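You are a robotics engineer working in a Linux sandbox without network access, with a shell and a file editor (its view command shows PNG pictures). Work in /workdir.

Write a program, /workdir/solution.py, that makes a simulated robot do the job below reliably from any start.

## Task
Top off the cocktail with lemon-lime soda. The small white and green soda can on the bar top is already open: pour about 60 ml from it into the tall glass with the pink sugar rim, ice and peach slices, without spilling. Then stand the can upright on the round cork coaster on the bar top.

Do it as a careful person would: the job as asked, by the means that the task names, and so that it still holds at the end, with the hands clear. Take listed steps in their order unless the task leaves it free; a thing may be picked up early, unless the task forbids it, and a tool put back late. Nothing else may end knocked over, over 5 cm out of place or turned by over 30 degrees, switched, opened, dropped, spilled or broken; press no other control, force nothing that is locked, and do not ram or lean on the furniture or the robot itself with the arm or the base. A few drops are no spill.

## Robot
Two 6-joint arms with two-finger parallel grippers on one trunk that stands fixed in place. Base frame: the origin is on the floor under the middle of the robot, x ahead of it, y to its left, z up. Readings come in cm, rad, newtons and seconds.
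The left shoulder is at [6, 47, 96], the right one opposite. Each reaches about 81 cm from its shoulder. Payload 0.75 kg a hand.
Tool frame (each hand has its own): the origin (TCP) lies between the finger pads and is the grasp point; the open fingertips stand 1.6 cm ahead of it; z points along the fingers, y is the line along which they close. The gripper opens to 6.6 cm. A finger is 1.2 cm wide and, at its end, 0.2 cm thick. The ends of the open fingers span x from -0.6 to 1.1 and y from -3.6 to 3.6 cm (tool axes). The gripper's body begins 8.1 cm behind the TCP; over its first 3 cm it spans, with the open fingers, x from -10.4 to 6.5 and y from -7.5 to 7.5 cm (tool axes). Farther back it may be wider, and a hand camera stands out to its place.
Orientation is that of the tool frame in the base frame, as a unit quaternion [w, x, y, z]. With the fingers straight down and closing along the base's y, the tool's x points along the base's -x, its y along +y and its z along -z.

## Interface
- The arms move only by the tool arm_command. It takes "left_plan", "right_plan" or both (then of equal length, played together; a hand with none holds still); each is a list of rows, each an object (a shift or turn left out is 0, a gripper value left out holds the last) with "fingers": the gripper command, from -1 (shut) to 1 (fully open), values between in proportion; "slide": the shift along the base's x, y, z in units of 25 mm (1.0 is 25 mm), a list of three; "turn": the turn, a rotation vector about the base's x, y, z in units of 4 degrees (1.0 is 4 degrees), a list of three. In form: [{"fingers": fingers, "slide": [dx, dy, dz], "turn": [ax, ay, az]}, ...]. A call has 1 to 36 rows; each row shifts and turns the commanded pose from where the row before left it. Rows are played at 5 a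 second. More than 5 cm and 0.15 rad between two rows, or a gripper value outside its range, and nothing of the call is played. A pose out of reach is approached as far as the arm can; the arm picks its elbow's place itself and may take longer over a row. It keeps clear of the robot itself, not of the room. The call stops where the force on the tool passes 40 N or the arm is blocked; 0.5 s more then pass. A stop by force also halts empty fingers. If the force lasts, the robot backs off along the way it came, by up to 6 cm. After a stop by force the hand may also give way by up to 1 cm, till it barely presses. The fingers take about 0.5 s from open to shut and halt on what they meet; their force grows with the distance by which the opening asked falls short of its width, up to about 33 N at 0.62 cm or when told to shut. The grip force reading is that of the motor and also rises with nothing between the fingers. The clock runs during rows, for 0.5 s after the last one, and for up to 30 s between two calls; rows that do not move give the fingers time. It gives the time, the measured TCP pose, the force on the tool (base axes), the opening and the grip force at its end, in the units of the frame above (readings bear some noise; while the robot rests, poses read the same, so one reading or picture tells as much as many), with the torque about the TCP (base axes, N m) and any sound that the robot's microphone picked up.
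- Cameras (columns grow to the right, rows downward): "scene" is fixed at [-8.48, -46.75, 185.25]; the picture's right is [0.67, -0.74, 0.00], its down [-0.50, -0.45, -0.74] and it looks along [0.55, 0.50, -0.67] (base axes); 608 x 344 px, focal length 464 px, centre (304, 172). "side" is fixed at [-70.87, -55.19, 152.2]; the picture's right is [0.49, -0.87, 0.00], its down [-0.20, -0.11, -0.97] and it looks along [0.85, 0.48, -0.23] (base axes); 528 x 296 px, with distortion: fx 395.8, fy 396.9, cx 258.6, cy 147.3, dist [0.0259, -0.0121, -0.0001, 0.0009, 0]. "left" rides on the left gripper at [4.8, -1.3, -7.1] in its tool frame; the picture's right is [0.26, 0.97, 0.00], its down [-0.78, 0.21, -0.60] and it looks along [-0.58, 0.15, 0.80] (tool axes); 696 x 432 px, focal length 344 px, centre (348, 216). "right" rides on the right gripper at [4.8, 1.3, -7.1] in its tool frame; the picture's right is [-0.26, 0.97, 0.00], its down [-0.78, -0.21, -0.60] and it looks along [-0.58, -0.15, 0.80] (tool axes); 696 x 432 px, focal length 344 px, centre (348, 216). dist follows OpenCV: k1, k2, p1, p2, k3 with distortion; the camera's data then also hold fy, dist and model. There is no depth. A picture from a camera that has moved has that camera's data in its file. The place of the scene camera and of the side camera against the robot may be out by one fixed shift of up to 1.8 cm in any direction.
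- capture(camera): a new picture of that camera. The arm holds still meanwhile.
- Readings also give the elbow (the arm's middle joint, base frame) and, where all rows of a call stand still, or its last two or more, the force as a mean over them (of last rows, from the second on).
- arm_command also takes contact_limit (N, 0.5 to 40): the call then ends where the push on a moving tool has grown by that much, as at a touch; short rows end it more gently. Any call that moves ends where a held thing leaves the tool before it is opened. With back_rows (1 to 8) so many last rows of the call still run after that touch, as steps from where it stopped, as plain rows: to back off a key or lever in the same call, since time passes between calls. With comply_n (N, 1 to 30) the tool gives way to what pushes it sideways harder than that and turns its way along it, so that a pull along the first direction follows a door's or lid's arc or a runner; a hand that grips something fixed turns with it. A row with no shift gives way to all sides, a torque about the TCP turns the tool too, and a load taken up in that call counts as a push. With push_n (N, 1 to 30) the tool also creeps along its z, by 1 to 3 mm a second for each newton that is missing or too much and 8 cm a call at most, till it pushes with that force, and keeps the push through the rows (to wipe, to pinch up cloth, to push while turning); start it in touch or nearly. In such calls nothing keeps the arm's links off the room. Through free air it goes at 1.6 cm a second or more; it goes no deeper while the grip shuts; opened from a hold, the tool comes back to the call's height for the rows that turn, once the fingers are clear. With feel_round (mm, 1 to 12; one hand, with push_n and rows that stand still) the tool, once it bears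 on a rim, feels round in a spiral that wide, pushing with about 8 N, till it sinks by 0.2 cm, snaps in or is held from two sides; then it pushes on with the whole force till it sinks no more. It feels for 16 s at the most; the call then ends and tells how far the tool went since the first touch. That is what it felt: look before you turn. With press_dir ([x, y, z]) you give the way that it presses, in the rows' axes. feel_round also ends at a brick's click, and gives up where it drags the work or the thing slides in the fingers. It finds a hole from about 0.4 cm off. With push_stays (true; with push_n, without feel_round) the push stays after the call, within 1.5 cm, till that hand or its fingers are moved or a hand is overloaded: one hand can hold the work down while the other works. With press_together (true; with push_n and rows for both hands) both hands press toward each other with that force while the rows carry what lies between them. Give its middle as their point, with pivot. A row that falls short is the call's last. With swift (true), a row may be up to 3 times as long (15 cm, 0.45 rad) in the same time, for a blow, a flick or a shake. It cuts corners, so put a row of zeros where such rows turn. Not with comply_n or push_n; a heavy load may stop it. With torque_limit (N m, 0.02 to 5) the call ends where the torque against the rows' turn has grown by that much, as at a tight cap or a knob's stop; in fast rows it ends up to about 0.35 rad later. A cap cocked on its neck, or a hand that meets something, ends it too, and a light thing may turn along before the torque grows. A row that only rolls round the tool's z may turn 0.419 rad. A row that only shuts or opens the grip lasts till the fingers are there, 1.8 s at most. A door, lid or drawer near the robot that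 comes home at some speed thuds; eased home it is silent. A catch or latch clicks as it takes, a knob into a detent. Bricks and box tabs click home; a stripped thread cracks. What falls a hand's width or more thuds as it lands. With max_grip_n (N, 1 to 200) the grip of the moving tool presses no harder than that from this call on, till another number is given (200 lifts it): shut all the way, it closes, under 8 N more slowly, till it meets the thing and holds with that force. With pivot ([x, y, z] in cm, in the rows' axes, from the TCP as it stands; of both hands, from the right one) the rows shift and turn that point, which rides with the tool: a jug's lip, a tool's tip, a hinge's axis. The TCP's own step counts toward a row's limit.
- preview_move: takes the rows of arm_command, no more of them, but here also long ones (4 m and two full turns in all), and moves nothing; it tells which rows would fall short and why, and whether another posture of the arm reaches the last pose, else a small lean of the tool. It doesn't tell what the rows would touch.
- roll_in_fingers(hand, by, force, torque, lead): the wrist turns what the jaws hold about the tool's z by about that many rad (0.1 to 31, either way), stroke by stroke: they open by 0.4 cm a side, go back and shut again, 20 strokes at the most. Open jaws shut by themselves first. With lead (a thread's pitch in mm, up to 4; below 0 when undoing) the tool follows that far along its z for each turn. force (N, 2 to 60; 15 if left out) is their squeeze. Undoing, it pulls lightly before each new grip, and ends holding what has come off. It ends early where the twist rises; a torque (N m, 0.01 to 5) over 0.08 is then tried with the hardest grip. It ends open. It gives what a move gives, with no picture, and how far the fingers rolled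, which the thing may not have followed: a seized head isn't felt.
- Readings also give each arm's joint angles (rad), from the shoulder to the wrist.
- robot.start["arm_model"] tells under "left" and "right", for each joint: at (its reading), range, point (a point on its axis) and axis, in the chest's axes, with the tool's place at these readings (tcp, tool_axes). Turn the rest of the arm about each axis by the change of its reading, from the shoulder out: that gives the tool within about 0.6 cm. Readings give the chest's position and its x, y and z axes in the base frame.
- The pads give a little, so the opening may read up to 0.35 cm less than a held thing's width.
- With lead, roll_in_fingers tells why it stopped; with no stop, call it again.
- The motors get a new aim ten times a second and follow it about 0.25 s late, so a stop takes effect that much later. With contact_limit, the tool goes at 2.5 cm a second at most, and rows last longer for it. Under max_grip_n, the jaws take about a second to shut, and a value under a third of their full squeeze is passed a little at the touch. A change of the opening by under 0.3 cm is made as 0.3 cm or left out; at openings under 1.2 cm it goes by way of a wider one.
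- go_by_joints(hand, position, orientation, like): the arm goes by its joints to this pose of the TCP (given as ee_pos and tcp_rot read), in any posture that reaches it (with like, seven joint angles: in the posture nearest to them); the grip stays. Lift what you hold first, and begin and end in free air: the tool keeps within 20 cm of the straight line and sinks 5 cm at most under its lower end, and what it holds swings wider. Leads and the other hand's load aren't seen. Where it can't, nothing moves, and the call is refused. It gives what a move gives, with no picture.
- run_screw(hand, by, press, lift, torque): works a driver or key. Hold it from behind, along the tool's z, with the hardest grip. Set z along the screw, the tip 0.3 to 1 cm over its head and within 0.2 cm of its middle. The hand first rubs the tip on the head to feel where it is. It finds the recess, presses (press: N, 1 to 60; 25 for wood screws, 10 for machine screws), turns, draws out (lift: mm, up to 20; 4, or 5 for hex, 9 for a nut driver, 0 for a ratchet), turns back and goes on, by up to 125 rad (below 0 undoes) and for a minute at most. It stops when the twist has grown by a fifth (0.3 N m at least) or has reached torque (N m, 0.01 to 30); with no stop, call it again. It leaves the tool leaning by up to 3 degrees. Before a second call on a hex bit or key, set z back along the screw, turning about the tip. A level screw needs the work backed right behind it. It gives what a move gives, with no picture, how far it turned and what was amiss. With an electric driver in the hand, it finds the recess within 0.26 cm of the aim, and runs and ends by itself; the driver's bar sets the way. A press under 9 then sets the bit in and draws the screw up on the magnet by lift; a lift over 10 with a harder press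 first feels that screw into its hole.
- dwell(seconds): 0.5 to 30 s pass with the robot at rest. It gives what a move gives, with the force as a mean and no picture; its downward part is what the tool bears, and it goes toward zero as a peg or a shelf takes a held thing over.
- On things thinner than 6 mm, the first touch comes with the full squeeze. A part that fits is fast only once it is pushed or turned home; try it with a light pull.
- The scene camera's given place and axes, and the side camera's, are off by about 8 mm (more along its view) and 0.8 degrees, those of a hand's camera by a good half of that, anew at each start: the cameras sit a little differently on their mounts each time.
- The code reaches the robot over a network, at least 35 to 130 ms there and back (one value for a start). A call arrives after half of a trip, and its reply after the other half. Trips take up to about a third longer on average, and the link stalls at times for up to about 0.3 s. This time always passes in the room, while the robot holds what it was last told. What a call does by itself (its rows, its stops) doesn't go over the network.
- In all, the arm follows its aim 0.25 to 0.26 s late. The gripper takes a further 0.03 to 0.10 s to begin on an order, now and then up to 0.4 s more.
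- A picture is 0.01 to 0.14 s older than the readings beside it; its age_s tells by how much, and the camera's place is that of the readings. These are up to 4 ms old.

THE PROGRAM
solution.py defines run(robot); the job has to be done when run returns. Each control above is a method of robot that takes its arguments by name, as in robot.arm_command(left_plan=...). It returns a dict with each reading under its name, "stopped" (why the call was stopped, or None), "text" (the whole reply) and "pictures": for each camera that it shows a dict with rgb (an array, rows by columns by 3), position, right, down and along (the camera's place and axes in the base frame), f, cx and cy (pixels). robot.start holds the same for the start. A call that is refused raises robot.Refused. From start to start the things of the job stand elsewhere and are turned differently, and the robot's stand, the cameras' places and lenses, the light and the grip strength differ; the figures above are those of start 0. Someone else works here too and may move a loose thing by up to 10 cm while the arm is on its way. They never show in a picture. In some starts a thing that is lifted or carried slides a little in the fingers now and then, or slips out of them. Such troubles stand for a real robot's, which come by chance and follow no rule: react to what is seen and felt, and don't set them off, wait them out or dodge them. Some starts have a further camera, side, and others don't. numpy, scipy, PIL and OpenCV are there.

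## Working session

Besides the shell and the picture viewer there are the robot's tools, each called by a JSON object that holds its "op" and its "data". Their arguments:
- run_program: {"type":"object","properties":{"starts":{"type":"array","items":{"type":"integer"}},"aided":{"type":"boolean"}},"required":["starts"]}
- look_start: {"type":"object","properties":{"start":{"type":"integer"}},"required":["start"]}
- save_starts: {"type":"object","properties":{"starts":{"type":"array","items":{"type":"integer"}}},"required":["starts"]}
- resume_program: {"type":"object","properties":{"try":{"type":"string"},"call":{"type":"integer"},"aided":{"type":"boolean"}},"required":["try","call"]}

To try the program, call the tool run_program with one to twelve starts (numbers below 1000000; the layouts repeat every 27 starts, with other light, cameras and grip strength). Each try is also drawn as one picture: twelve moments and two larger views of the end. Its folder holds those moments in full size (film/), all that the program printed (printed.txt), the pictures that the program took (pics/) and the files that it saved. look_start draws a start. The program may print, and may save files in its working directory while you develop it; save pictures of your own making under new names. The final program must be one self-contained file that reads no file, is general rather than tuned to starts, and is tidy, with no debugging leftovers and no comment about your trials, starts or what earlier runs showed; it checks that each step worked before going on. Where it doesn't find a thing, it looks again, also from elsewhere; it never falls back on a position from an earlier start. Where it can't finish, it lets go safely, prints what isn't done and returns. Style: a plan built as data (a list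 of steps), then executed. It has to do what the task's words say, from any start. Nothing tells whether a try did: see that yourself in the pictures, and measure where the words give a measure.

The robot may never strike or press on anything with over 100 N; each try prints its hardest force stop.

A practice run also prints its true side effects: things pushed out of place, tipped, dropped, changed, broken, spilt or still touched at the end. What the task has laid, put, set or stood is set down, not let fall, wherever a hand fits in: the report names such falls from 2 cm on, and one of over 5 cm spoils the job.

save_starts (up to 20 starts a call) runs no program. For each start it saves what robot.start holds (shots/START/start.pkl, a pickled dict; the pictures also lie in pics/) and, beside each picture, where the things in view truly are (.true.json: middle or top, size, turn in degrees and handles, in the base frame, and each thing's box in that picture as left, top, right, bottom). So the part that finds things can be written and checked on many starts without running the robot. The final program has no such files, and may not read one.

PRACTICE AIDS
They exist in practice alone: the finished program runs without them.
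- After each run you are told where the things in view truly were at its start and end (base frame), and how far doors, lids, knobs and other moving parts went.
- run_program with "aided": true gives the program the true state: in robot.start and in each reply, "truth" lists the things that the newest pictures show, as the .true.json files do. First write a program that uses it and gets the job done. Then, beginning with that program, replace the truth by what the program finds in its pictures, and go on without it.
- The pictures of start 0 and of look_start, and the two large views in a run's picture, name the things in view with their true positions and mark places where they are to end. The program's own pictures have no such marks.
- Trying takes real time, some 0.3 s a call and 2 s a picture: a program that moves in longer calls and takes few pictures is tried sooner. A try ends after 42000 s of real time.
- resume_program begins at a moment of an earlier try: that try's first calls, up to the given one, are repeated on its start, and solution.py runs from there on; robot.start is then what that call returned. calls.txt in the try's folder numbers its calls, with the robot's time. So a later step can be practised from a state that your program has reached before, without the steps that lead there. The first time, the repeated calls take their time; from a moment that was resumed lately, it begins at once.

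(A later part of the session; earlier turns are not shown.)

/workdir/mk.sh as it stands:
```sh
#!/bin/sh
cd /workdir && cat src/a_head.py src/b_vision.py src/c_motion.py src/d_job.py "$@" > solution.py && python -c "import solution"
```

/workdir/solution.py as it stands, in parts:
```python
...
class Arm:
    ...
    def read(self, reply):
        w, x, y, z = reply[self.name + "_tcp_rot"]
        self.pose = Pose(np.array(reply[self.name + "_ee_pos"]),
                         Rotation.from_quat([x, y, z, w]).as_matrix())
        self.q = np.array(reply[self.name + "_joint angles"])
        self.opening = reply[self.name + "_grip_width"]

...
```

```bash
cd /workdir && sed -n 400,800p solution.py
```

```text
        self.axes = np.array(model["axis"]) @ chest.R.T
        self.tool = chest @ Pose(np.array(model["tcp"]), np.array(model["tool_axes"]).T)

    def forward(self, q):
        """Tool pose, and a point and the axis of each joint."""
        frame, points, axes = upright(np.zeros(3)), [], []
        for i in self.moving:
            points.append(frame.carry(self.points[i]))
            axes.append(frame.R @ self.axes[i])
            turn = spin(axes[-1] * (q[i] - self.at[i]))
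            frame = Pose(points[-1] - turn @ points[-1], turn) @ frame
        return frame @ self.tool, np.array(points), np.array(axes)

    def inverse(self, pose, seed):
        """Joint angles next to seed that reach the pose, or None."""
        q = np.array(seed, float)
        for _ in range(40):
            tool, points, axes = self.forward(q)
            error = np.r_[(pose.p - tool.p) / 30.0, turn_of(pose.R @ tool.R.T)]
            if np.linalg.norm(error) < 5e-4:
                return q
            jacobian = np.vstack([np.cross(axes, tool.p - points).T / 30.0, axes.T])
            step = jacobian.T @ np.linalg.solve(jacobian @ jacobian.T + 1e-3 * np.eye(6), error)
            q[self.moving] += step * min(1.0, 0.4 / np.abs(step).max())
            q = np.clip(q, self.limits[:, 0], self.limits[:, 1])
        return None

    def trace(self, poses, seed):
        """Joint angles along a path, or None if it leaves the reach or flips the wrist."""
        track = []
        for pose in poses:
            seed = self.inverse(pose, seed)
            if seed is None or seed[ELBOW] < 0.55 or seed[WRIST] < 0.15:
                return None
            track.append(seed)
        return track


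class Arm:
    """One arm: its readings, its paths and its commands."""

    def __init__(self, robot, name):
        start = robot.start
        chest = Pose(np.array(start["chest position"]), np.array(start["chest axes"]).T)
        self.robot, self.name = robot, name
        self.chain = Chain(start["arm_model"][name], chest)
        self.shoulder = self.chain.points[SHOULDER]
        self.inward = -np.sign(self.shoulder[1])  # sense of a turn towards the other arm
        self.held = None                          # pose of the can in the tool frame
        self.offset = np.zeros(3)                 # where this arm finds a thing, less its mapped place
        self.mount = np.zeros(3)                  # its camera's true place less the given one, tool axes
        self.read(start)
        self.resync()
        self.rest = hand_pose(self.around(self.radial(WORK_MIDDLE), 25.0, BAR + 23.0), self.radial(WORK_MIDDLE), 65.0)

    def read(self, reply):
        w, x, y, z = reply[self.name + "_tcp_rot"]
        self.pose = Pose(np.array(reply[self.name + "_ee_pos"]),
                         Rotation.from_quat([x, y, z, w]).as_matrix())
        self.q = np.array(reply[self.name + "_joint angles"])
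        self.opening = reply[self.name + "_grip_width"]

    def resync(self):
        """Take the measured pose as the commanded one, as the robot does after a stop."""
        self.aim = self.commanded = self.pose
        self.lead = 0.0

    def radial(self, point):
        return bearing(point - self.shoulder)

    def outward(self, point):
        return heading(self.radial(point))

    def reach(self, point):
        return span(point - self.shoulder)

    def around(self, azimuth, reach, height):
        return np.r_[(self.shoulder + reach * heading(azimuth))[:2], height]

    def slack(self, pose):
        """How much farther out the hand could be without straightening the arm."""
        wrist = pose.carry(-WRIST_BACK * UP) - self.shoulder
        return np.sqrt(max(STRETCH ** 2 - wrist[2] ** 2, 0.0)) - span(wrist)

    def within_reach(self, pose):
        return pose.shifted(min(self.slack(pose), 0.0) * self.outward(pose.carry(-WRIST_BACK * UP)))

    def line(self, a, b, step=1.5, swing=4.0):
        """Poses along a straight line, easing in and out."""
        distance, angle = gap(a, b)
        count = int(np.ceil(1.3 * max(distance / step, angle / swing, 0.1)))
        shares = np.arange(1, count + 1) / count
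        return [blend(a, b, s) for s in shares - 0.3 * np.sin(2 * np.pi * shares) / (2 * np.pi)]

    def arc(self, a, b, step=2.0, swing=5.0):
        """Poses along a sweep about the shoulder."""
        pivot = upright(np.r_[self.shoulder[:2], 0.0])
        first, last = self.radial(a.p), self.radial(b.p)
        flat_a, flat_b = ((pivot @ upright(np.zeros(3), azimuth)).inverse() @ pose
                          for azimuth, pose in ((first, a), (last, b)))
        distance, angle = gap(flat_a, flat_b)
        distance += np.radians(abs(last - first)) * max(flat_a.p[0], flat_b.p[0])
        count = int(np.ceil(max(distance / step, (angle + abs(last - first)) / swing, 1.0)))
        shares = np.arange(1, count + 1) / count
        return [pivot @ upright(np.zeros(3), first + s * (last - first)) @ blend(flat_a, flat_b, s)
                for s in shares - 0.3 * np.sin(2 * np.pi * shares) / (2 * np.pi)]

    def balls(self, q):
        """Balls that cover the arm and what it holds."""
        tool, joints, _ = self.chain.forward(q)
        balls = [np.c_[tool.carry(HAND_BALLS[:, :3]), HAND_BALLS[:, 3]],
                 ball_row(joints[2], joints[4], 4.5), ball_row(joints[4], joints[5], 4.5)]
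        if self.held is not None:
            balls.append(ball_row(*(tool @ self.held).carry([2.5 * UP, 7.5 * UP]), 3.4))
        return np.vstack(balls)

    def clearance(self, track, obstacles):
        """Least distance between the arm, along a joint track, and some balls."""
        own = np.vstack([self.balls(q) for q in track])[:, None]
        return (np.linalg.norm(own[..., :3] - obstacles[:, :3], axis=2) - own[..., 3] - obstacles[:, 3]).min()

    def route(self, goal, obstacles, margin=6.0):
        """A path to the goal that clears the obstacles: direct, else drawn in and raised."""
        start, best = self.aim, None
        ends = (start, goal)
        nearer = min(self.reach(end.p) for end in ends)
        higher = max(end.p[2] for end in ends)
        ways = [[]]
        for reach, height in ((nearer, higher), (max(nearer - 6, 22), higher + 4),
                              (max(nearer - 14, 22), higher + 4), (max(nearer - 22, 22), higher + 8)):
            raised = [Pose(np.r_[end.p[:2], height], end.R) for end in ends]
            drawn_in = [Pose(self.around(self.radial(end.p), reach, height), end.R) for end in ends]
            ways += [raised, drawn_in, raised[:1] + drawn_in + raised[1:]]
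        for way in ways:
            stops = [start] + way + [goal]
            path = [pose for a, b in zip(stops, stops[1:]) if max(gap(a, b)) > 0.1 for pose in self.arc(a, b)]
            track = self.chain.trace(path or [goal], self.q)
            if track is None:
                continue
            room = self.clearance(track, obstacles)
            if best is None or room > best[0]:
                best = (room, path or [goal])
            if room >= min(margin, self.clearance([self.q, track[-1]], obstacles) - 0.2):
                break
        if best is not None and best[0] > min(1.0, self.clearance([self.q], obstacles) - 0.2):
            return best[1]
        return None

    def command(self, rows):
        """Play rows, and fail if they are stopped or the can is lost."""
        for first in range(0, len(rows), 36):
            reply = self.robot.arm_command(**{self.name + "_plan": rows[first:first + 36]})
            self.read(reply)
            if reply["stopped"]:
                self.resync()
            if self.held is not None and (self.opening < LEAST_GRIP or "left the tool" in str(reply["stopped"])):
                self.held = None
                raise Failed("the can slipped out of the fingers")
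            if reply["stopped"]:
                raise Failed("the %s arm was stopped: %s" % (self.name, reply["stopped"]))

    def follow(self, path, trim=0.0):
        """Go along a path, leading the shoulder by what friction will hold it back."""
        rows, q, lifted, lead, commanded = [], self.q, self.q[SHOULDER], self.lead, self.commanded
        for pose in path:
            q = self.chain.inverse(pose, q)
            if q is None:
                raise Failed("the %s arm cannot reach where it has to go" % self.name)
            wanted = lead
            if abs(q[SHOULDER] - lifted) > 0.004:
                rising, lifted = q[SHOULDER] < lifted, q[SHOULDER]
                wanted = self.reach(pose.p) * (SHOULDER_LAG * rising + LOAD_SAG * (self.held is not None))
            repeats = 1 if pose is not path[-1] else int(abs(wanted - lead) / 0.02) + 1
            for _ in range(repeats):
                lead += np.clip(wanted - lead, -0.02, 0.02)
                order = q + trim
                order[SHOULDER] -= lead
                target = self.chain.forward(order)[0]
                rows += rows_between(commanded, target)
                commanded = target
        self.aim, self.commanded, self.lead = path[-1], commanded, lead
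        self.command(rows)

    def settle(self, within=0.3, tries=4):
        """Take out what the soft joints still lack of the pose aimed at."""
        trim = np.zeros(7)
        for _ in range(tries):
            distance, angle = gap(self.pose, self.aim)
            wanted = self.chain.inverse(self.aim, self.q)
            if (distance < within and angle < 1.5) or wanted is None:
                return
            lack = wanted - self.q
            if lack[SHOULDER] * (self.lead - 0.5 * SHOULDER_LAG * self.reach(self.aim.p)) > 0:
                lack[SHOULDER] = trim[SHOULDER] = 0.0
            trim = np.clip(trim + 0.8 * lack, -0.03, 0.03)
            self.follow([self.aim], trim)

    def move(self, goal, step=1.5):
        self.follow(self.line(self.aim, goal, step))

    def lift(self, height, step=0.8):
        self.move(self.within_reach(self.aim.shifted(height * UP)), step)

    def grip(self, fingers):
        self.command([{"fingers": fingers}] * 5)

    def touch_down(self):
        """Sink in small steps until the hand stays behind, because what it holds stands."""
        lag = self.pose.p[2] - self.aim.p[2]
        for _ in range(30):
            self.follow([self.aim.shifted(-0.4 * UP)])
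            behind = self.pose.p[2] - self.aim.p[2]
            lag = min(lag, behind)
            if behind > max(lag, 0.0) + 0.7:
                return
        raise Failed("the can did not come to stand")


def ball_row(a, b, radius):
    """Balls (x, y, z, radius) from one point to another."""
    centres = np.linspace(a, b, int(np.linalg.norm(b - a) / (0.7 * radius)) + 2)
    return np.c_[centres, np.full(len(centres), radius)]


def rows_between(a, b):
    """Rows of arm_command that take the commanded pose from a to b."""
    distance, angle = gap(a, b)
    count = int(max(distance / 4.5, angle / 8.0)) + 1
    return [{"slide": ((b.p - a.p) / 2.5 / count).tolist(),
             "turn": (np.degrees(turn_of(b.R @ a.R.T)) / 4.0 / count).tolist()}] * count


# ---------------------------------------------------------------- the job

AMOUNT = 60.0
RIM = 22.6                              # height of the glass
LIP = np.array([2.5, 0.0, 9.9])         # where the soda leaves the can, in the can's frame
GRIP_HEIGHT = 5.3
POUR_PITCH, FAR_PITCH, TURN_PITCH = 30.0, 23.0, 48.0    # dip of the fingers to pour, to reach far, to turn the can
MOUTH_ASIDE = 84.0                      # turn from the fingers' heading to the mouth, for pouring
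LAST_TILT = 88.0
FLOW = 4.5                              # ml that the can gives for one more degree, at the most
FIRST_DOUBT = np.diag([4.0, 4.0, 0.6])  # covariance of the held can's place before it is watched

# Least score of a find: for the scene camera, for a hand's camera, and for a thing in full view of the latter.
FAR_SCORE = {"can": 0.72, "glass": 0.72, "coaster": 0.5}
NEAR_SCORE = {"can": 0.76, "glass": 1.0, "coaster": 0.5}
FULL_SCORE = {"can": 0.9, "glass": 1.08, "coaster": 0.75}

# The drink's level in the glass, between the ice, and the soda added at that level.
LEVELS, VOLUMES = np.array([(5.7, 0), (8.7, 22), (10.2, 40), (11.5, 57), (13.0, 82), (18.0, 190)]).T

# The lip's way at each tilt: how far before the glass's middle, nearer the shoulder, and over the rim.
POUR_WAY = np.array([(0, 6.0, 4.5, 10.0), (6, 4.6, 2.0, 10.5), (13, 3.2, 0, 10.4), (22, 3.0, 0, 8.7), (32, 3.0, 0, 7.1),
                     (40, 3.0, 0, 6.2), (50, 3.0, 0, 5.5), (60, 3.0, 0, 5.0), (75, 2.8, 0, 4.6), (90, 2.6, 0, 4.3)])

# A viewpoint: turn from the arm's own direction, distance, and dip of the line of sight.
BAR_VIEWS = [(0, 44, 35), (0, 38, 42), (0, 32, 52), (0, 52, 30), (0, 60, 26)]
LID_VIEWS = [(0, 24, 48), (25, 26, 45), (-20, 26, 45), (0, 27, 42), (0, 31, 36), (0, 36, 32),
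             (45, 24, 50), (0, 23, 60)]
COASTER_VIEWS = [(-10, 31, 32), (-10, 36, 30), (-25, 33, 32), (10, 36, 30), (-10, 42, 28), (0, 48, 26)]


class Job:
    """What is known of the bar, and the actions and checks that the plan is made of."""

    def __init__(self, robot):
        self.robot = robot
        self.hand, self.eye = Arm(robot, "right"), Arm(robot, "left")
        self.places = {}      # foot of each thing, as the scene camera maps it
        self.can = None       # pose of the standing can as the pouring hand sees it, x to its mouth
        self.far = False      # something proved to be out of reach, so a flatter grip is needed
        self.taken = None     # pose of the hand when it took the can
        self.label = None     # the look of the can in a good grip
        self.doubt = None     # covariance of the held can's place by the thing that it is brought to
        self.towards = None   # heading of the pour
        self.tilt = 0.0       # of the can over the glass
        self.steepest = 0.0   # the most it has been tilted
        self.poured = 0.0
        self.placed = False   # the can was seen to stand on the coaster

    # ---- checks

    def missing(self):
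        return [solid for solid in SOLIDS if solid.name not in self.places]

    def knows_places(self):
        return not self.missing()

    def holds(self):
        return self.hand.held is not None

    def has_can(self):
        """The can is in a good grip, or needs none any more."""
        return self.placed or (self.holds() and self.label is not None)

    def topped_off(self):
        return self.poured >= AMOUNT - 5.0

    def is_placed(self):
        return self.placed

    def hands_clear(self):
        return not self.holds() and all(gap(arm.pose, arm.rest)[0] < 5.0 for arm in (self.hand, self.eye))

    # ---- getting about

    def where(self, solid, arm):
        return self.places[solid.name] + arm.offset

    def obstacles(self, arm, can=True):
        other = self.eye if arm is self.hand else self.hand
        balls = [other.balls(other.q)]
        if "glass" in self.places:
            balls.append(ball_row(*self.where(GLASS, arm) + np.outer((2.0, 21.0), UP), 4.2))
        if can and "can" in self.places and not self.holds():
            balls.append(ball_row(*self.where(CAN, arm) + np.outer((2.5, 7.5), UP), 3.4))
        return np.vstack(balls)

    def travel(self, arm, goal):
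        if max(gap(arm.aim, goal)) > 0.1:
            path = arm.route(goal, self.obstacles(arm))
            if path is None:
                raise Failed("the %s arm has no clear way" % arm.name)
            arm.follow(path)

    def face(self, arm, target, viewpoints, angle):
        """Go to the first clear viewpoint; the target then shows between the fingers, angle degrees off their line."""
        lens = LENS * (1.0, arm.inward, 1.0)
        ray = unit(pitched(-angle) @ UP - (0.0, 0.14 * arm.inward, 0.0))
        for turn, distance, dip in viewpoints:
            pose = hand_pose(target, arm.radial(target) - arm.inward * turn, dip + angle)
            pose = pose.shifted(-pose.R @ (lens + distance * ray))
            path = arm.reach(pose.p) > 18.0 and arm.route(pose, self.obstacles(arm))
            if path and arm.clearance(arm.chain.trace(path, arm.q)[-1:], self.obstacles(arm)) > 6.0:
                arm.follow(path)
                arm.settle(1.0, 2)
                return
        raise Failed("the %s arm has no clear viewpoint" % arm.name)

    def clear_hands(self):
        for arm in (self.eye, self.hand):
            if arm.held is None:
                self.travel(arm, arm.rest)

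    # ---- looking

    def view(self, arm):
        picture = self.robot.capture(camera=arm.name)["pictures"][arm.name]
        return View(picture, arm.pose.R @ arm.mount)

    def seek(self, view, solid, arm=None):
        """Best pose and score of a thing near its mapped place, or anywhere if it has none.
        An arm's camera is not quite where it is read, so its height and lean are left free."""
        place = self.places.get(solid.name)
        middle, spread, depth = (WORK_MIDDLE, WORK_SPREAD, 3.0) if place is None else (place, (14.0, 14.0), 8.0)
        if arm is None:
            return view.find(solid, upright(middle), (*spread, 0.0))
        return view.find(solid, upright(middle + arm.offset), (*spread, depth), 4.0)

    def note(self, solid, foot):
        self.places[solid.name] = np.r_[foot[:2], BAR]

    def survey(self, solids):
        """Map what the scene camera shows of the solids; returns those."""
        view, shown = View(self.robot.capture(camera="scene")["pictures"]["scene"]), []
        for solid in solids:
            pose, score = self.seek(view, solid)
            unmoved = solid.name in self.places and span(pose.p - self.places[solid.name]) < 0.7
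            if score > FAR_SCORE[solid.name] * (0.7 if unmoved else 1.0):
                self.note(solid, pose.p)
                shown.append(solid)
        return shown

    def look_over(self, arm, target):
        """Map what is missing from a hand's camera; what is mapped already gives the arm's offset."""
        self.face(arm, target + 7.0 * UP, BAR_VIEWS, 30)
        view, missing = self.view(arm), self.missing()
        fits = [(solid, *self.seek(view, solid, arm)) for solid in SOLIDS]
        shifts = [pose.p - self.places[solid.name] for solid, pose, score in fits
                  if solid not in missing and score > FULL_SCORE[solid.name]]
        arm.offset = np.median([shift for shift in shifts if span(shift) < 7.5] or [arm.offset], axis=0)
        for solid, pose, score in fits:
            if solid in missing and score > NEAR_SCORE[solid.name]:
                self.note(solid, pose.p - arm.offset)

    def find_things(self):
        """Map the things with the scene camera and from each free hand, and choose the hand to pour."""
        if not self.places:
            self.survey(SOLIDS)
        for arm in (self.eye, self.hand):
            if arm.held is None:
                self.look_over(arm, np.mean(list(self.places.values()) or [WORK_MIDDLE], axis=0))
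                for aside in (-22.0, 22.0):
                    if self.missing():
                        self.look_over(arm, WORK_MIDDLE + (-8.0, arm.inward * aside, 0.0))
                self.travel(arm, arm.rest)
        self.survey(SOLIDS)
        if self.missing():
            raise Failed("the %s is not in sight" % self.missing()[0].name)
        if not self.holds():
```

```bash
cd /workdir && sed -n 800,1200p solution.py
```

```text
        if not self.holds():
            self.hand, self.eye = sorted((self.hand, self.eye),
                                         key=lambda arm: max(map(arm.reach, self.places.values())))

    def sight(self, arm, solid, point, viewpoints, angle):
        """Find a thing from close by, following it if it was moved; returns the view and its pose."""
        for first in (0, 0, 1, 2):
            expected = self.where(solid, arm)
            self.face(arm, expected + point, viewpoints[first:], angle)
            view, anchors = self.view(arm), self.survey([GLASS] if solid is GLASS else [GLASS, solid])
            pose, score = self.seek(view, solid, arm)
            if score > NEAR_SCORE[solid.name]:
                near = span(pose.p - expected) < 4.0
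                if solid in anchors or (near and arm is self.eye):
                    arm.offset = pose.p - self.places[solid.name]
                self.note(solid, pose.p - arm.offset)
                if near:
                    return view, pose
        del self.places[solid.name]
        raise Failed("the %s is not where it was" % solid.name)

    def check_grip(self, allowed=2.0):
        if self.label.slide(self.view(self.hand)) > allowed:
            self.label = None
            raise Failed("the can has slid in the fingers")

    def watch(self, view, solid, standing, point, spread):
        """Find the held can by a standing thing, and take what a point of the can is out into the
        arm's offset, as a Kalman filter does. Returns the size of that correction."""
        arm = self.hand
        self.check_grip()
        seen, score = view.find(solid, standing, (3.0, 3.0, 1.0), 1.0)
        if score < 0.8 * NEAR_SCORE[solid.name] or span(seen.p - standing.p) > 1.5:
            raise Failed("the %s is not where it was" % solid.name)
        frame, felt = standing @ upright(-self.where(solid, arm)), arm.pose @ arm.held
        can, score = view.find(CAN, frame @ felt, (spread,) * 3, 4.0)
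        if score < 0.65 and self.tilt > 0.0:    # the finger and its shade hide the can; the readings have to do
            return 0.0
        if score < 0.65:
            raise Failed("the can does not show by the %s" % solid.name)
        error = (frame.inverse() @ can).carry(point) - felt.carry(point)
        depth = unit(can.p - view.camera.p) @ frame.R   # the direction in which a picture tells least
        noise = 0.12 * np.eye(3) + np.interp(score, (0.65, 1.0), (6.0, 1.5)) * np.outer(depth, depth)
        doubt = self.doubt + 0.06 * np.eye(3)
        gain = doubt @ np.linalg.inv(doubt + noise)
        self.doubt, arm.offset = doubt - gain @ doubt, arm.offset - gain @ error
        return np.linalg.norm(gain @ error)

    # ---- taking the can

    def read_lid(self):
        """Find the can and its mouth, from more sides as long as the lid is in doubt."""
        scores = np.zeros(len(YAWS))
        for first in range(4):
            view, pose = self.sight(self.hand, CAN, 7.0 * UP, LID_VIEWS[first:], 28)
            scores += view.mouth(pose)
            yaw = YAWS[scores.argmax()]
            self.can = pose @ upright(np.zeros(3), yaw)
            if scores.max() - scores[np.abs(wrap(YAWS - yaw)) > 25].max() > 0.1:
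                return

    def grasp_pose(self, azimuth, pitch, back):
        """Tool pose for a grasp of the standing can, back cm before it."""
        level = self.can @ upright(np.zeros(3), -bearing(self.can.R[:, 0]))
        return level @ hand_pose(GRIP_HEIGHT * UP + (0.5 - back) * heading(azimuth), azimuth, pitch)

    def free_azimuths(self, pitch):
        """Headings from which the can may be grasped with room to spare, and the easiest of them."""
        arm, effort, room = self.hand, {}, {}
        for turn in range(-20, 71, 5):
            azimuth = arm.radial(self.can.p) - arm.inward * turn
            before, grasp = (self.grasp_pose(azimuth, pitch, back) for back in (9.5, 0.0))
            way = [arm.within_reach(pose) for pose in (before.shifted(8 * UP), before, grasp, grasp.shifted(5 * UP))]
            track = arm.chain.trace(arm.arc(arm.aim, way[0], 6, 15) + way, arm.q)
            if track and arm.slack(grasp) > -3.0 * self.holds() and min(q[WRIST] for q in track[-3:]) > 0.4:
                room[azimuth] = arm.clearance(track[-4:], self.obstacles(arm, can=False))
                effort[azimuth] = abs(turn - 30) + 30.0 * max(3.0 - arm.slack(grasp), 0.0)
        needed = np.clip(max(room.values(), default=0.0) - 1.0, 0.5, 3.0)
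        free = [azimuth for azimuth in room if room[azimuth] > needed]
        if not free:
            self.far, self.label = True, None
            raise Failed("there is no room for the hand beside the can's place")
        return np.array(free), min(free, key=effort.get)

    def grasp(self, azimuth, pitch):
        """Close in on the can, looking at every stop, and shut the fingers on it."""
        arm = self.hand
        self.travel(arm, arm.within_reach(self.grasp_pose(azimuth, max(pitch, 40), 9.5).shifted(8 * UP)))
        for back, raised, allowed in ((9.5, 2.0, 4.5), (5.5, 0.0, 2.5), (4.0, 0.0, 1.0)):
            arm.move(self.grasp_pose(azimuth, max(pitch, 20 * raised), back).shifted(raised * UP))
            arm.settle(0.3 + 0.2 * raised)
            view = self.view(arm)
            if raised:
                error, score = view.mount_error(arm.pose)
                if score > 0.55:
                    arm.mount = arm.mount - error
                    view.camera = view.camera.shifted(-arm.pose.R @ error)
            seen, score = view.find(CAN, self.can, (5, 5, 3) if raised else (3, 3, 1.5), 4 if raised else 2)
            if score < 0.85 or span(seen.p - self.can.p) > allowed:
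                self.back_off(9.5 - back)
                raise Failed("the can is not where it was")
            self.can = seen
        arm.move(self.grasp_pose(azimuth, pitch, 0.0), 0.7)
        arm.settle()
        arm.grip(-1)
        if arm.opening < LEAST_GRIP:
            raise Failed("the fingers missed the can")
        self.taken, held = arm.aim, arm.pose.inverse() @ self.can
        arm.held = held.shifted([0.0, -held.carry(GRIP_HEIGHT * UP)[1], 0.0])

    def turn_can(self, angle):
        """Turn the can where it stands, by as much of the angle as one grasp allows."""
        arm, (free, easiest) = self.hand, self.free_azimuths(TURN_PITCH)
        angle = np.clip(angle, -np.ptp(free), np.ptp(free))
        middle = np.clip(easiest, free.min() + abs(angle) / 2, free.max() - abs(angle) / 2)
        self.grasp(middle - angle / 2, TURN_PITCH)
        arm.lift(2.5)
        lifted = arm.aim @ arm.held
        arm.follow([lifted @ upright(np.zeros(3), turn) @ arm.held.inverse()
                    for turn in np.linspace(0.0, angle, int(abs(angle) / 3) + 2)[1:]])
        self.set_down(2.5)

    def take_can(self):
        """Lift the can; before the pour, with its mouth beside the finger that will lie below."""
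        arm, self.label = self.hand, None
        self.put_back()
        far = self.far or arm.reach(self.where(GLASS, arm)) > 61.0 or arm.reach(self.where(COASTER, arm)) > 68.0
        pitch = FAR_PITCH if far else POUR_PITCH
        for _ in range(5):
            self.read_lid()
            free, easiest = self.free_azimuths(pitch)
            wanted = easiest if self.topped_off() else bearing(self.can.R[:, 0]) - arm.inward * MOUTH_ASIDE
            nearest = free[np.abs(wrap(free - wanted)).argmin()]
            if abs(wrap(nearest - wanted)) <= 10:
                self.can = self.can @ upright(np.zeros(3), nearest - wanted)
                self.grasp(nearest, pitch)
                self.label = Label(self.view(arm), arm.pose @ arm.held)
                # From here on the three cameras have an equal say in where the things stand.
                arm.offset = np.r_[(arm.offset + self.eye.offset)[:2] / 3, self.can.p[2] - BAR]
                arm.lift(6.0)
                self.check_grip(1.2)
                return
            self.turn_can(wrap(easiest - wanted))
        raise Failed("the can's mouth cannot be turned the right way")

    # ---- pouring

    def pouring_pose(self, tilt):
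        """Tool pose that puts the can's lip on its way over the glass."""
        before, nearer, height = (np.interp(tilt, POUR_WAY[:, 0], column) for column in POUR_WAY.T[1:])
        glass = self.where(GLASS, self.hand)
        lip = glass + (RIM + height) * UP - before * heading(self.towards) - nearer * self.hand.outward(glass)
        axes = yawed(self.towards) @ pitched(tilt)
        return Pose(lip - axes @ LIP, axes) @ self.hand.held.inverse()

    def approach_glass(self):
        """Pick a heading in which the arm can go through the whole tilt, and wait short of the glass."""
        arm, choices = self.hand, []
        outward = arm.outward(self.where(GLASS, arm))
        for turn in (35, 28, 21, 14, 7, 0, -10):
            self.towards = bearing(outward) + arm.inward * (MOUTH_ASIDE - turn)
            way = [self.pouring_pose(tilt) for tilt in np.linspace(0, LAST_TILT, 18)]
            waiting = arm.within_reach(way[0].shifted(2.0 * UP - 5.5 * outward))
            if arm.chain.trace(arm.arc(arm.aim, waiting, 6, 15) + way, arm.q):
                choices.append((min(3.0, *map(arm.slack, way)), turn, self.towards, waiting))
        if not choices:
            self.far, self.label = True, None
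            raise Failed("the arm cannot tilt the can over the glass")
        self.towards, waiting = max(choices)[2:]
        self.travel(arm, waiting)

    def tilt_to(self, tilt, step=1.5):
        arm = self.hand
        now = lean((arm.aim @ arm.held).R[:, 2])
        way = [self.pouring_pose(angle) for angle in np.linspace(now, tilt, int(abs(tilt - now) / step) + 2)]
        self.tilt, self.steepest = max(self.tilt, tilt), max(self.steepest, tilt)
        arm.follow(arm.line(arm.aim, way[0], 0.7)[:-1] + way[1:])
        self.tilt = tilt

    def line_up(self):
        """Bring the can beside the glass under the other hand's camera; returns that view and the glass in it."""
        eye, self.doubt = self.eye, FIRST_DOUBT
        self.survey([GLASS])
        self.approach_glass()
        middle = 15.5 * UP + 2.0 * heading(bearing(self.hand.pose.p - self.where(GLASS, self.hand)))
        turn = np.clip(abs(wrap(self.towards - eye.radial(self.where(GLASS, eye)))) - 146.0, -15.0, 30.0)
        far = [(turn - 20.0 + more, distance, 3) for more in (0, 10, 20) for distance in (44, 48, 52)]
        near = [(turn - less, distance, 3) for less in (0, 8, 16) for distance in (33, 37, 42, 48)]
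        glass = self.sight(eye, GLASS, middle, far, 36)[1]
        for _ in range(3):
            self.approach_glass()
            if self.watch(self.view(eye), GLASS, glass, LIP, 6.0) < 2.0:
                break
        self.tilt_to(0.0)
        view, glass = self.sight(eye, GLASS, middle, near, 36)
        return view, view.find(GLASS, glass, (1.0, 1.0, 1.0), 2.0)[0]

    def pour(self):
        """Tilt step by step, ever more finely, until the level shows the amount; a lip out of place
        is corrected before the can is tilted further."""
        view, glass = self.line_up()
        gauge, correction, waits = Gauge(view, glass), self.watch(view, GLASS, glass, LIP, 3.0), 0
        level = first = np.interp(self.poured, VOLUMES, LEVELS)
        dry = max(22.0, self.steepest - 6.0)
        while self.poured < AMOUNT - 2.0 and self.tilt < LAST_TILT:
            waits = (waits + 1) * (correction > 0.7)
            if waits > 3:
                raise Failed("the can cannot be lined up with the glass")
            step = max(np.clip(0.9 * (AMOUNT - self.poured) / FLOW, 0.7, 3.5), min(dry - self.tilt, 11.0)) * (not waits)
            self.tilt_to(min(self.tilt + step, LAST_TILT))
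            self.robot.dwell(seconds=1.0)
            view = self.view(self.eye)
            seen = gauge.level(view, level - 0.3)
            if seen is not None:
                level, self.poured = seen, np.interp(seen, LEVELS, VOLUMES)
            elif level > first + 0.5:
                self.poured += 0.8 * FLOW * step
            correction = self.watch(view, GLASS, glass, LIP, 2.0)
        self.tilt_to(0.0, 2.5)
        seen = gauge.level(self.view(self.eye), level - 0.3)
        if seen is not None:
            self.poured = np.interp(seen, LEVELS, VOLUMES)

    # ---- leaving the can

    def back_off(self, distance):
        arm = self.hand
        arm.move(arm.aim.shifted(-distance * heading(bearing(arm.aim.R[:, 2])) + UP), 1.0)
        arm.lift(8.0, 1.5)

    def let_go(self):
        arm = self.hand
        if self.holds():
            self.note(CAN, (arm.pose @ arm.held).p - arm.offset)
        arm.held = None
        arm.grip(1)
        self.back_off(8.0)

    def set_down(self, height):
        """Lower the can from about this height until it stands, and let go."""
        self.hand.move(self.hand.aim.shifted((1.3 - height) * UP), 0.5)
        self.hand.touch_down()
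        self.let_go()

    def hover(self, height, azimuth):
        """Hold the can upright over the coaster; returns the heading of the fingers, chosen if it is None."""
        arm, self.can = self.hand, upright(self.where(COASTER, self.hand))
        grip, arrived = upright(np.zeros(3), -bearing(arm.held.R[2])) @ arm.held.inverse(), azimuth is not None
        if not arrived:
            azimuth = self.free_azimuths(lean(grip.R[:, 2]) - 90.0)[1]
        over = arm.within_reach(upright(self.can.p + height * UP, azimuth) @ grip)
        if arrived:
            arm.move(over)
        else:
            self.travel(arm, over)
        arm.settle()
        return azimuth

    def stand_on_coaster(self):
        """Line the can up with the coaster, set it down, and see that it stands there."""
        coaster = self.sight(self.eye, COASTER, 4.0 * UP, COASTER_VIEWS, 34)[1]
        self.doubt, azimuth = FIRST_DOUBT, None
        for height, spread in [(8.0, 6.0), (4.0, 4.0)] + [(3.0, 3.0)] * 5:
            azimuth = self.hover(height, azimuth)
            if self.watch(self.view(self.eye), COASTER, coaster, np.zeros(3), spread) < 0.3 and height == 3.0:
                break
        else:
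            raise Failed("the can cannot be lined up with the coaster")
        self.hover(3.0, azimuth)
        self.set_down(2.4)
        view = self.view(self.eye)
        coaster, cork = view.find(COASTER, coaster, (3.0, 3.0, 0.3), 1.0)
        can, score = view.find(CAN, coaster.shifted(0.6 * UP), (5.0, 5.0, 0.5), 2.0)
        self.placed = cork > 0.35 and score > NEAR_SCORE["can"] and span(can.p - coaster.p) < 2.2
        if not self.placed:
            raise Failed("the can does not stand well on the coaster")

    # ---- setbacks

    def recover(self):
        """Get the can upright and the hands free of the bar; a can that is not held has to be found anew."""
        arm = self.hand
        if self.holds() and self.tilt > 0.0:
            arm.offset = arm.offset + UP
            self.tilt_to(0.0, 2.5)
        self.tilt = 0.0
        low = arm.aim.p[2] < BAR + arm.offset[2] + 10.0
        if self.holds() and low:
            arm.lift(5.0)
        elif not self.holds() and (low or arm.opening < 6.2):
            self.let_go()
        self.clear_hands()
        if not self.holds() and not self.placed:
            self.places.pop("can", None)

    def put_back(self):
        """Stand a held can where it was taken from, however far it has slid."""
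        arm = self.hand
        if self.holds():
            if gap(arm.aim, self.taken)[0] > 8.0:
                self.travel(arm, arm.within_reach(self.taken.shifted(7.0 * UP)))
            arm.touch_down()
            self.let_go()


# ---------------------------------------------------------------- the plan

Step = namedtuple("Step", "task action done attempts")
PLAN = [
    Step("find the glass, the can and the coaster", Job.find_things, Job.knows_places, 3),
    Step("take the can", Job.take_can, Job.has_can, 10),
    Step("pour 60 ml into the glass", Job.pour, Job.topped_off, 10),
    Step("stand the can on the coaster", Job.stand_on_coaster, Job.is_placed, 8),
    Step("clear the hands", Job.clear_hands, Job.hands_clear, 3),
]


def attempt(job, action):
    """Do an action; returns whether it went through."""
    try:
        action(job)
        return True
    except (Failed, job.robot.Refused) as trouble:
        print("Setback: %s." % trouble)
        return False


def run(robot):
    """Always work on the first step whose check fails, so that what is undone is done again."""
    job, failures = Job(robot), Counter()

    def undone():
        return [step for step in PLAN if not step.done(job)]

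    while undone():
        step = undone()[0]
        if failures[step] == step.attempts:
            attempt(job, Job.put_back)
            attempt(job, Job.clear_hands)
            print("Not done: %s." % "; ".join(step.task for step in undone()))
            break
        if not attempt(job, step.action):
            attempt(job, Job.recover)
        failures[step] += not step.done(job)
    print("About %.0f ml of soda are in the glass." % job.poured)
```

```bash
cd /workdir && ./mk.sh && grep -c "dev_log\|kick" solution.py; python -c "import ast;ast.parse(open('solution.py').read());print('ok')"; ls runs | tail -8
```

```text
0
ok
031_start219
032_start211
032_start219
033_start219
033_start223
033_start224
033_start225
033_start246
```

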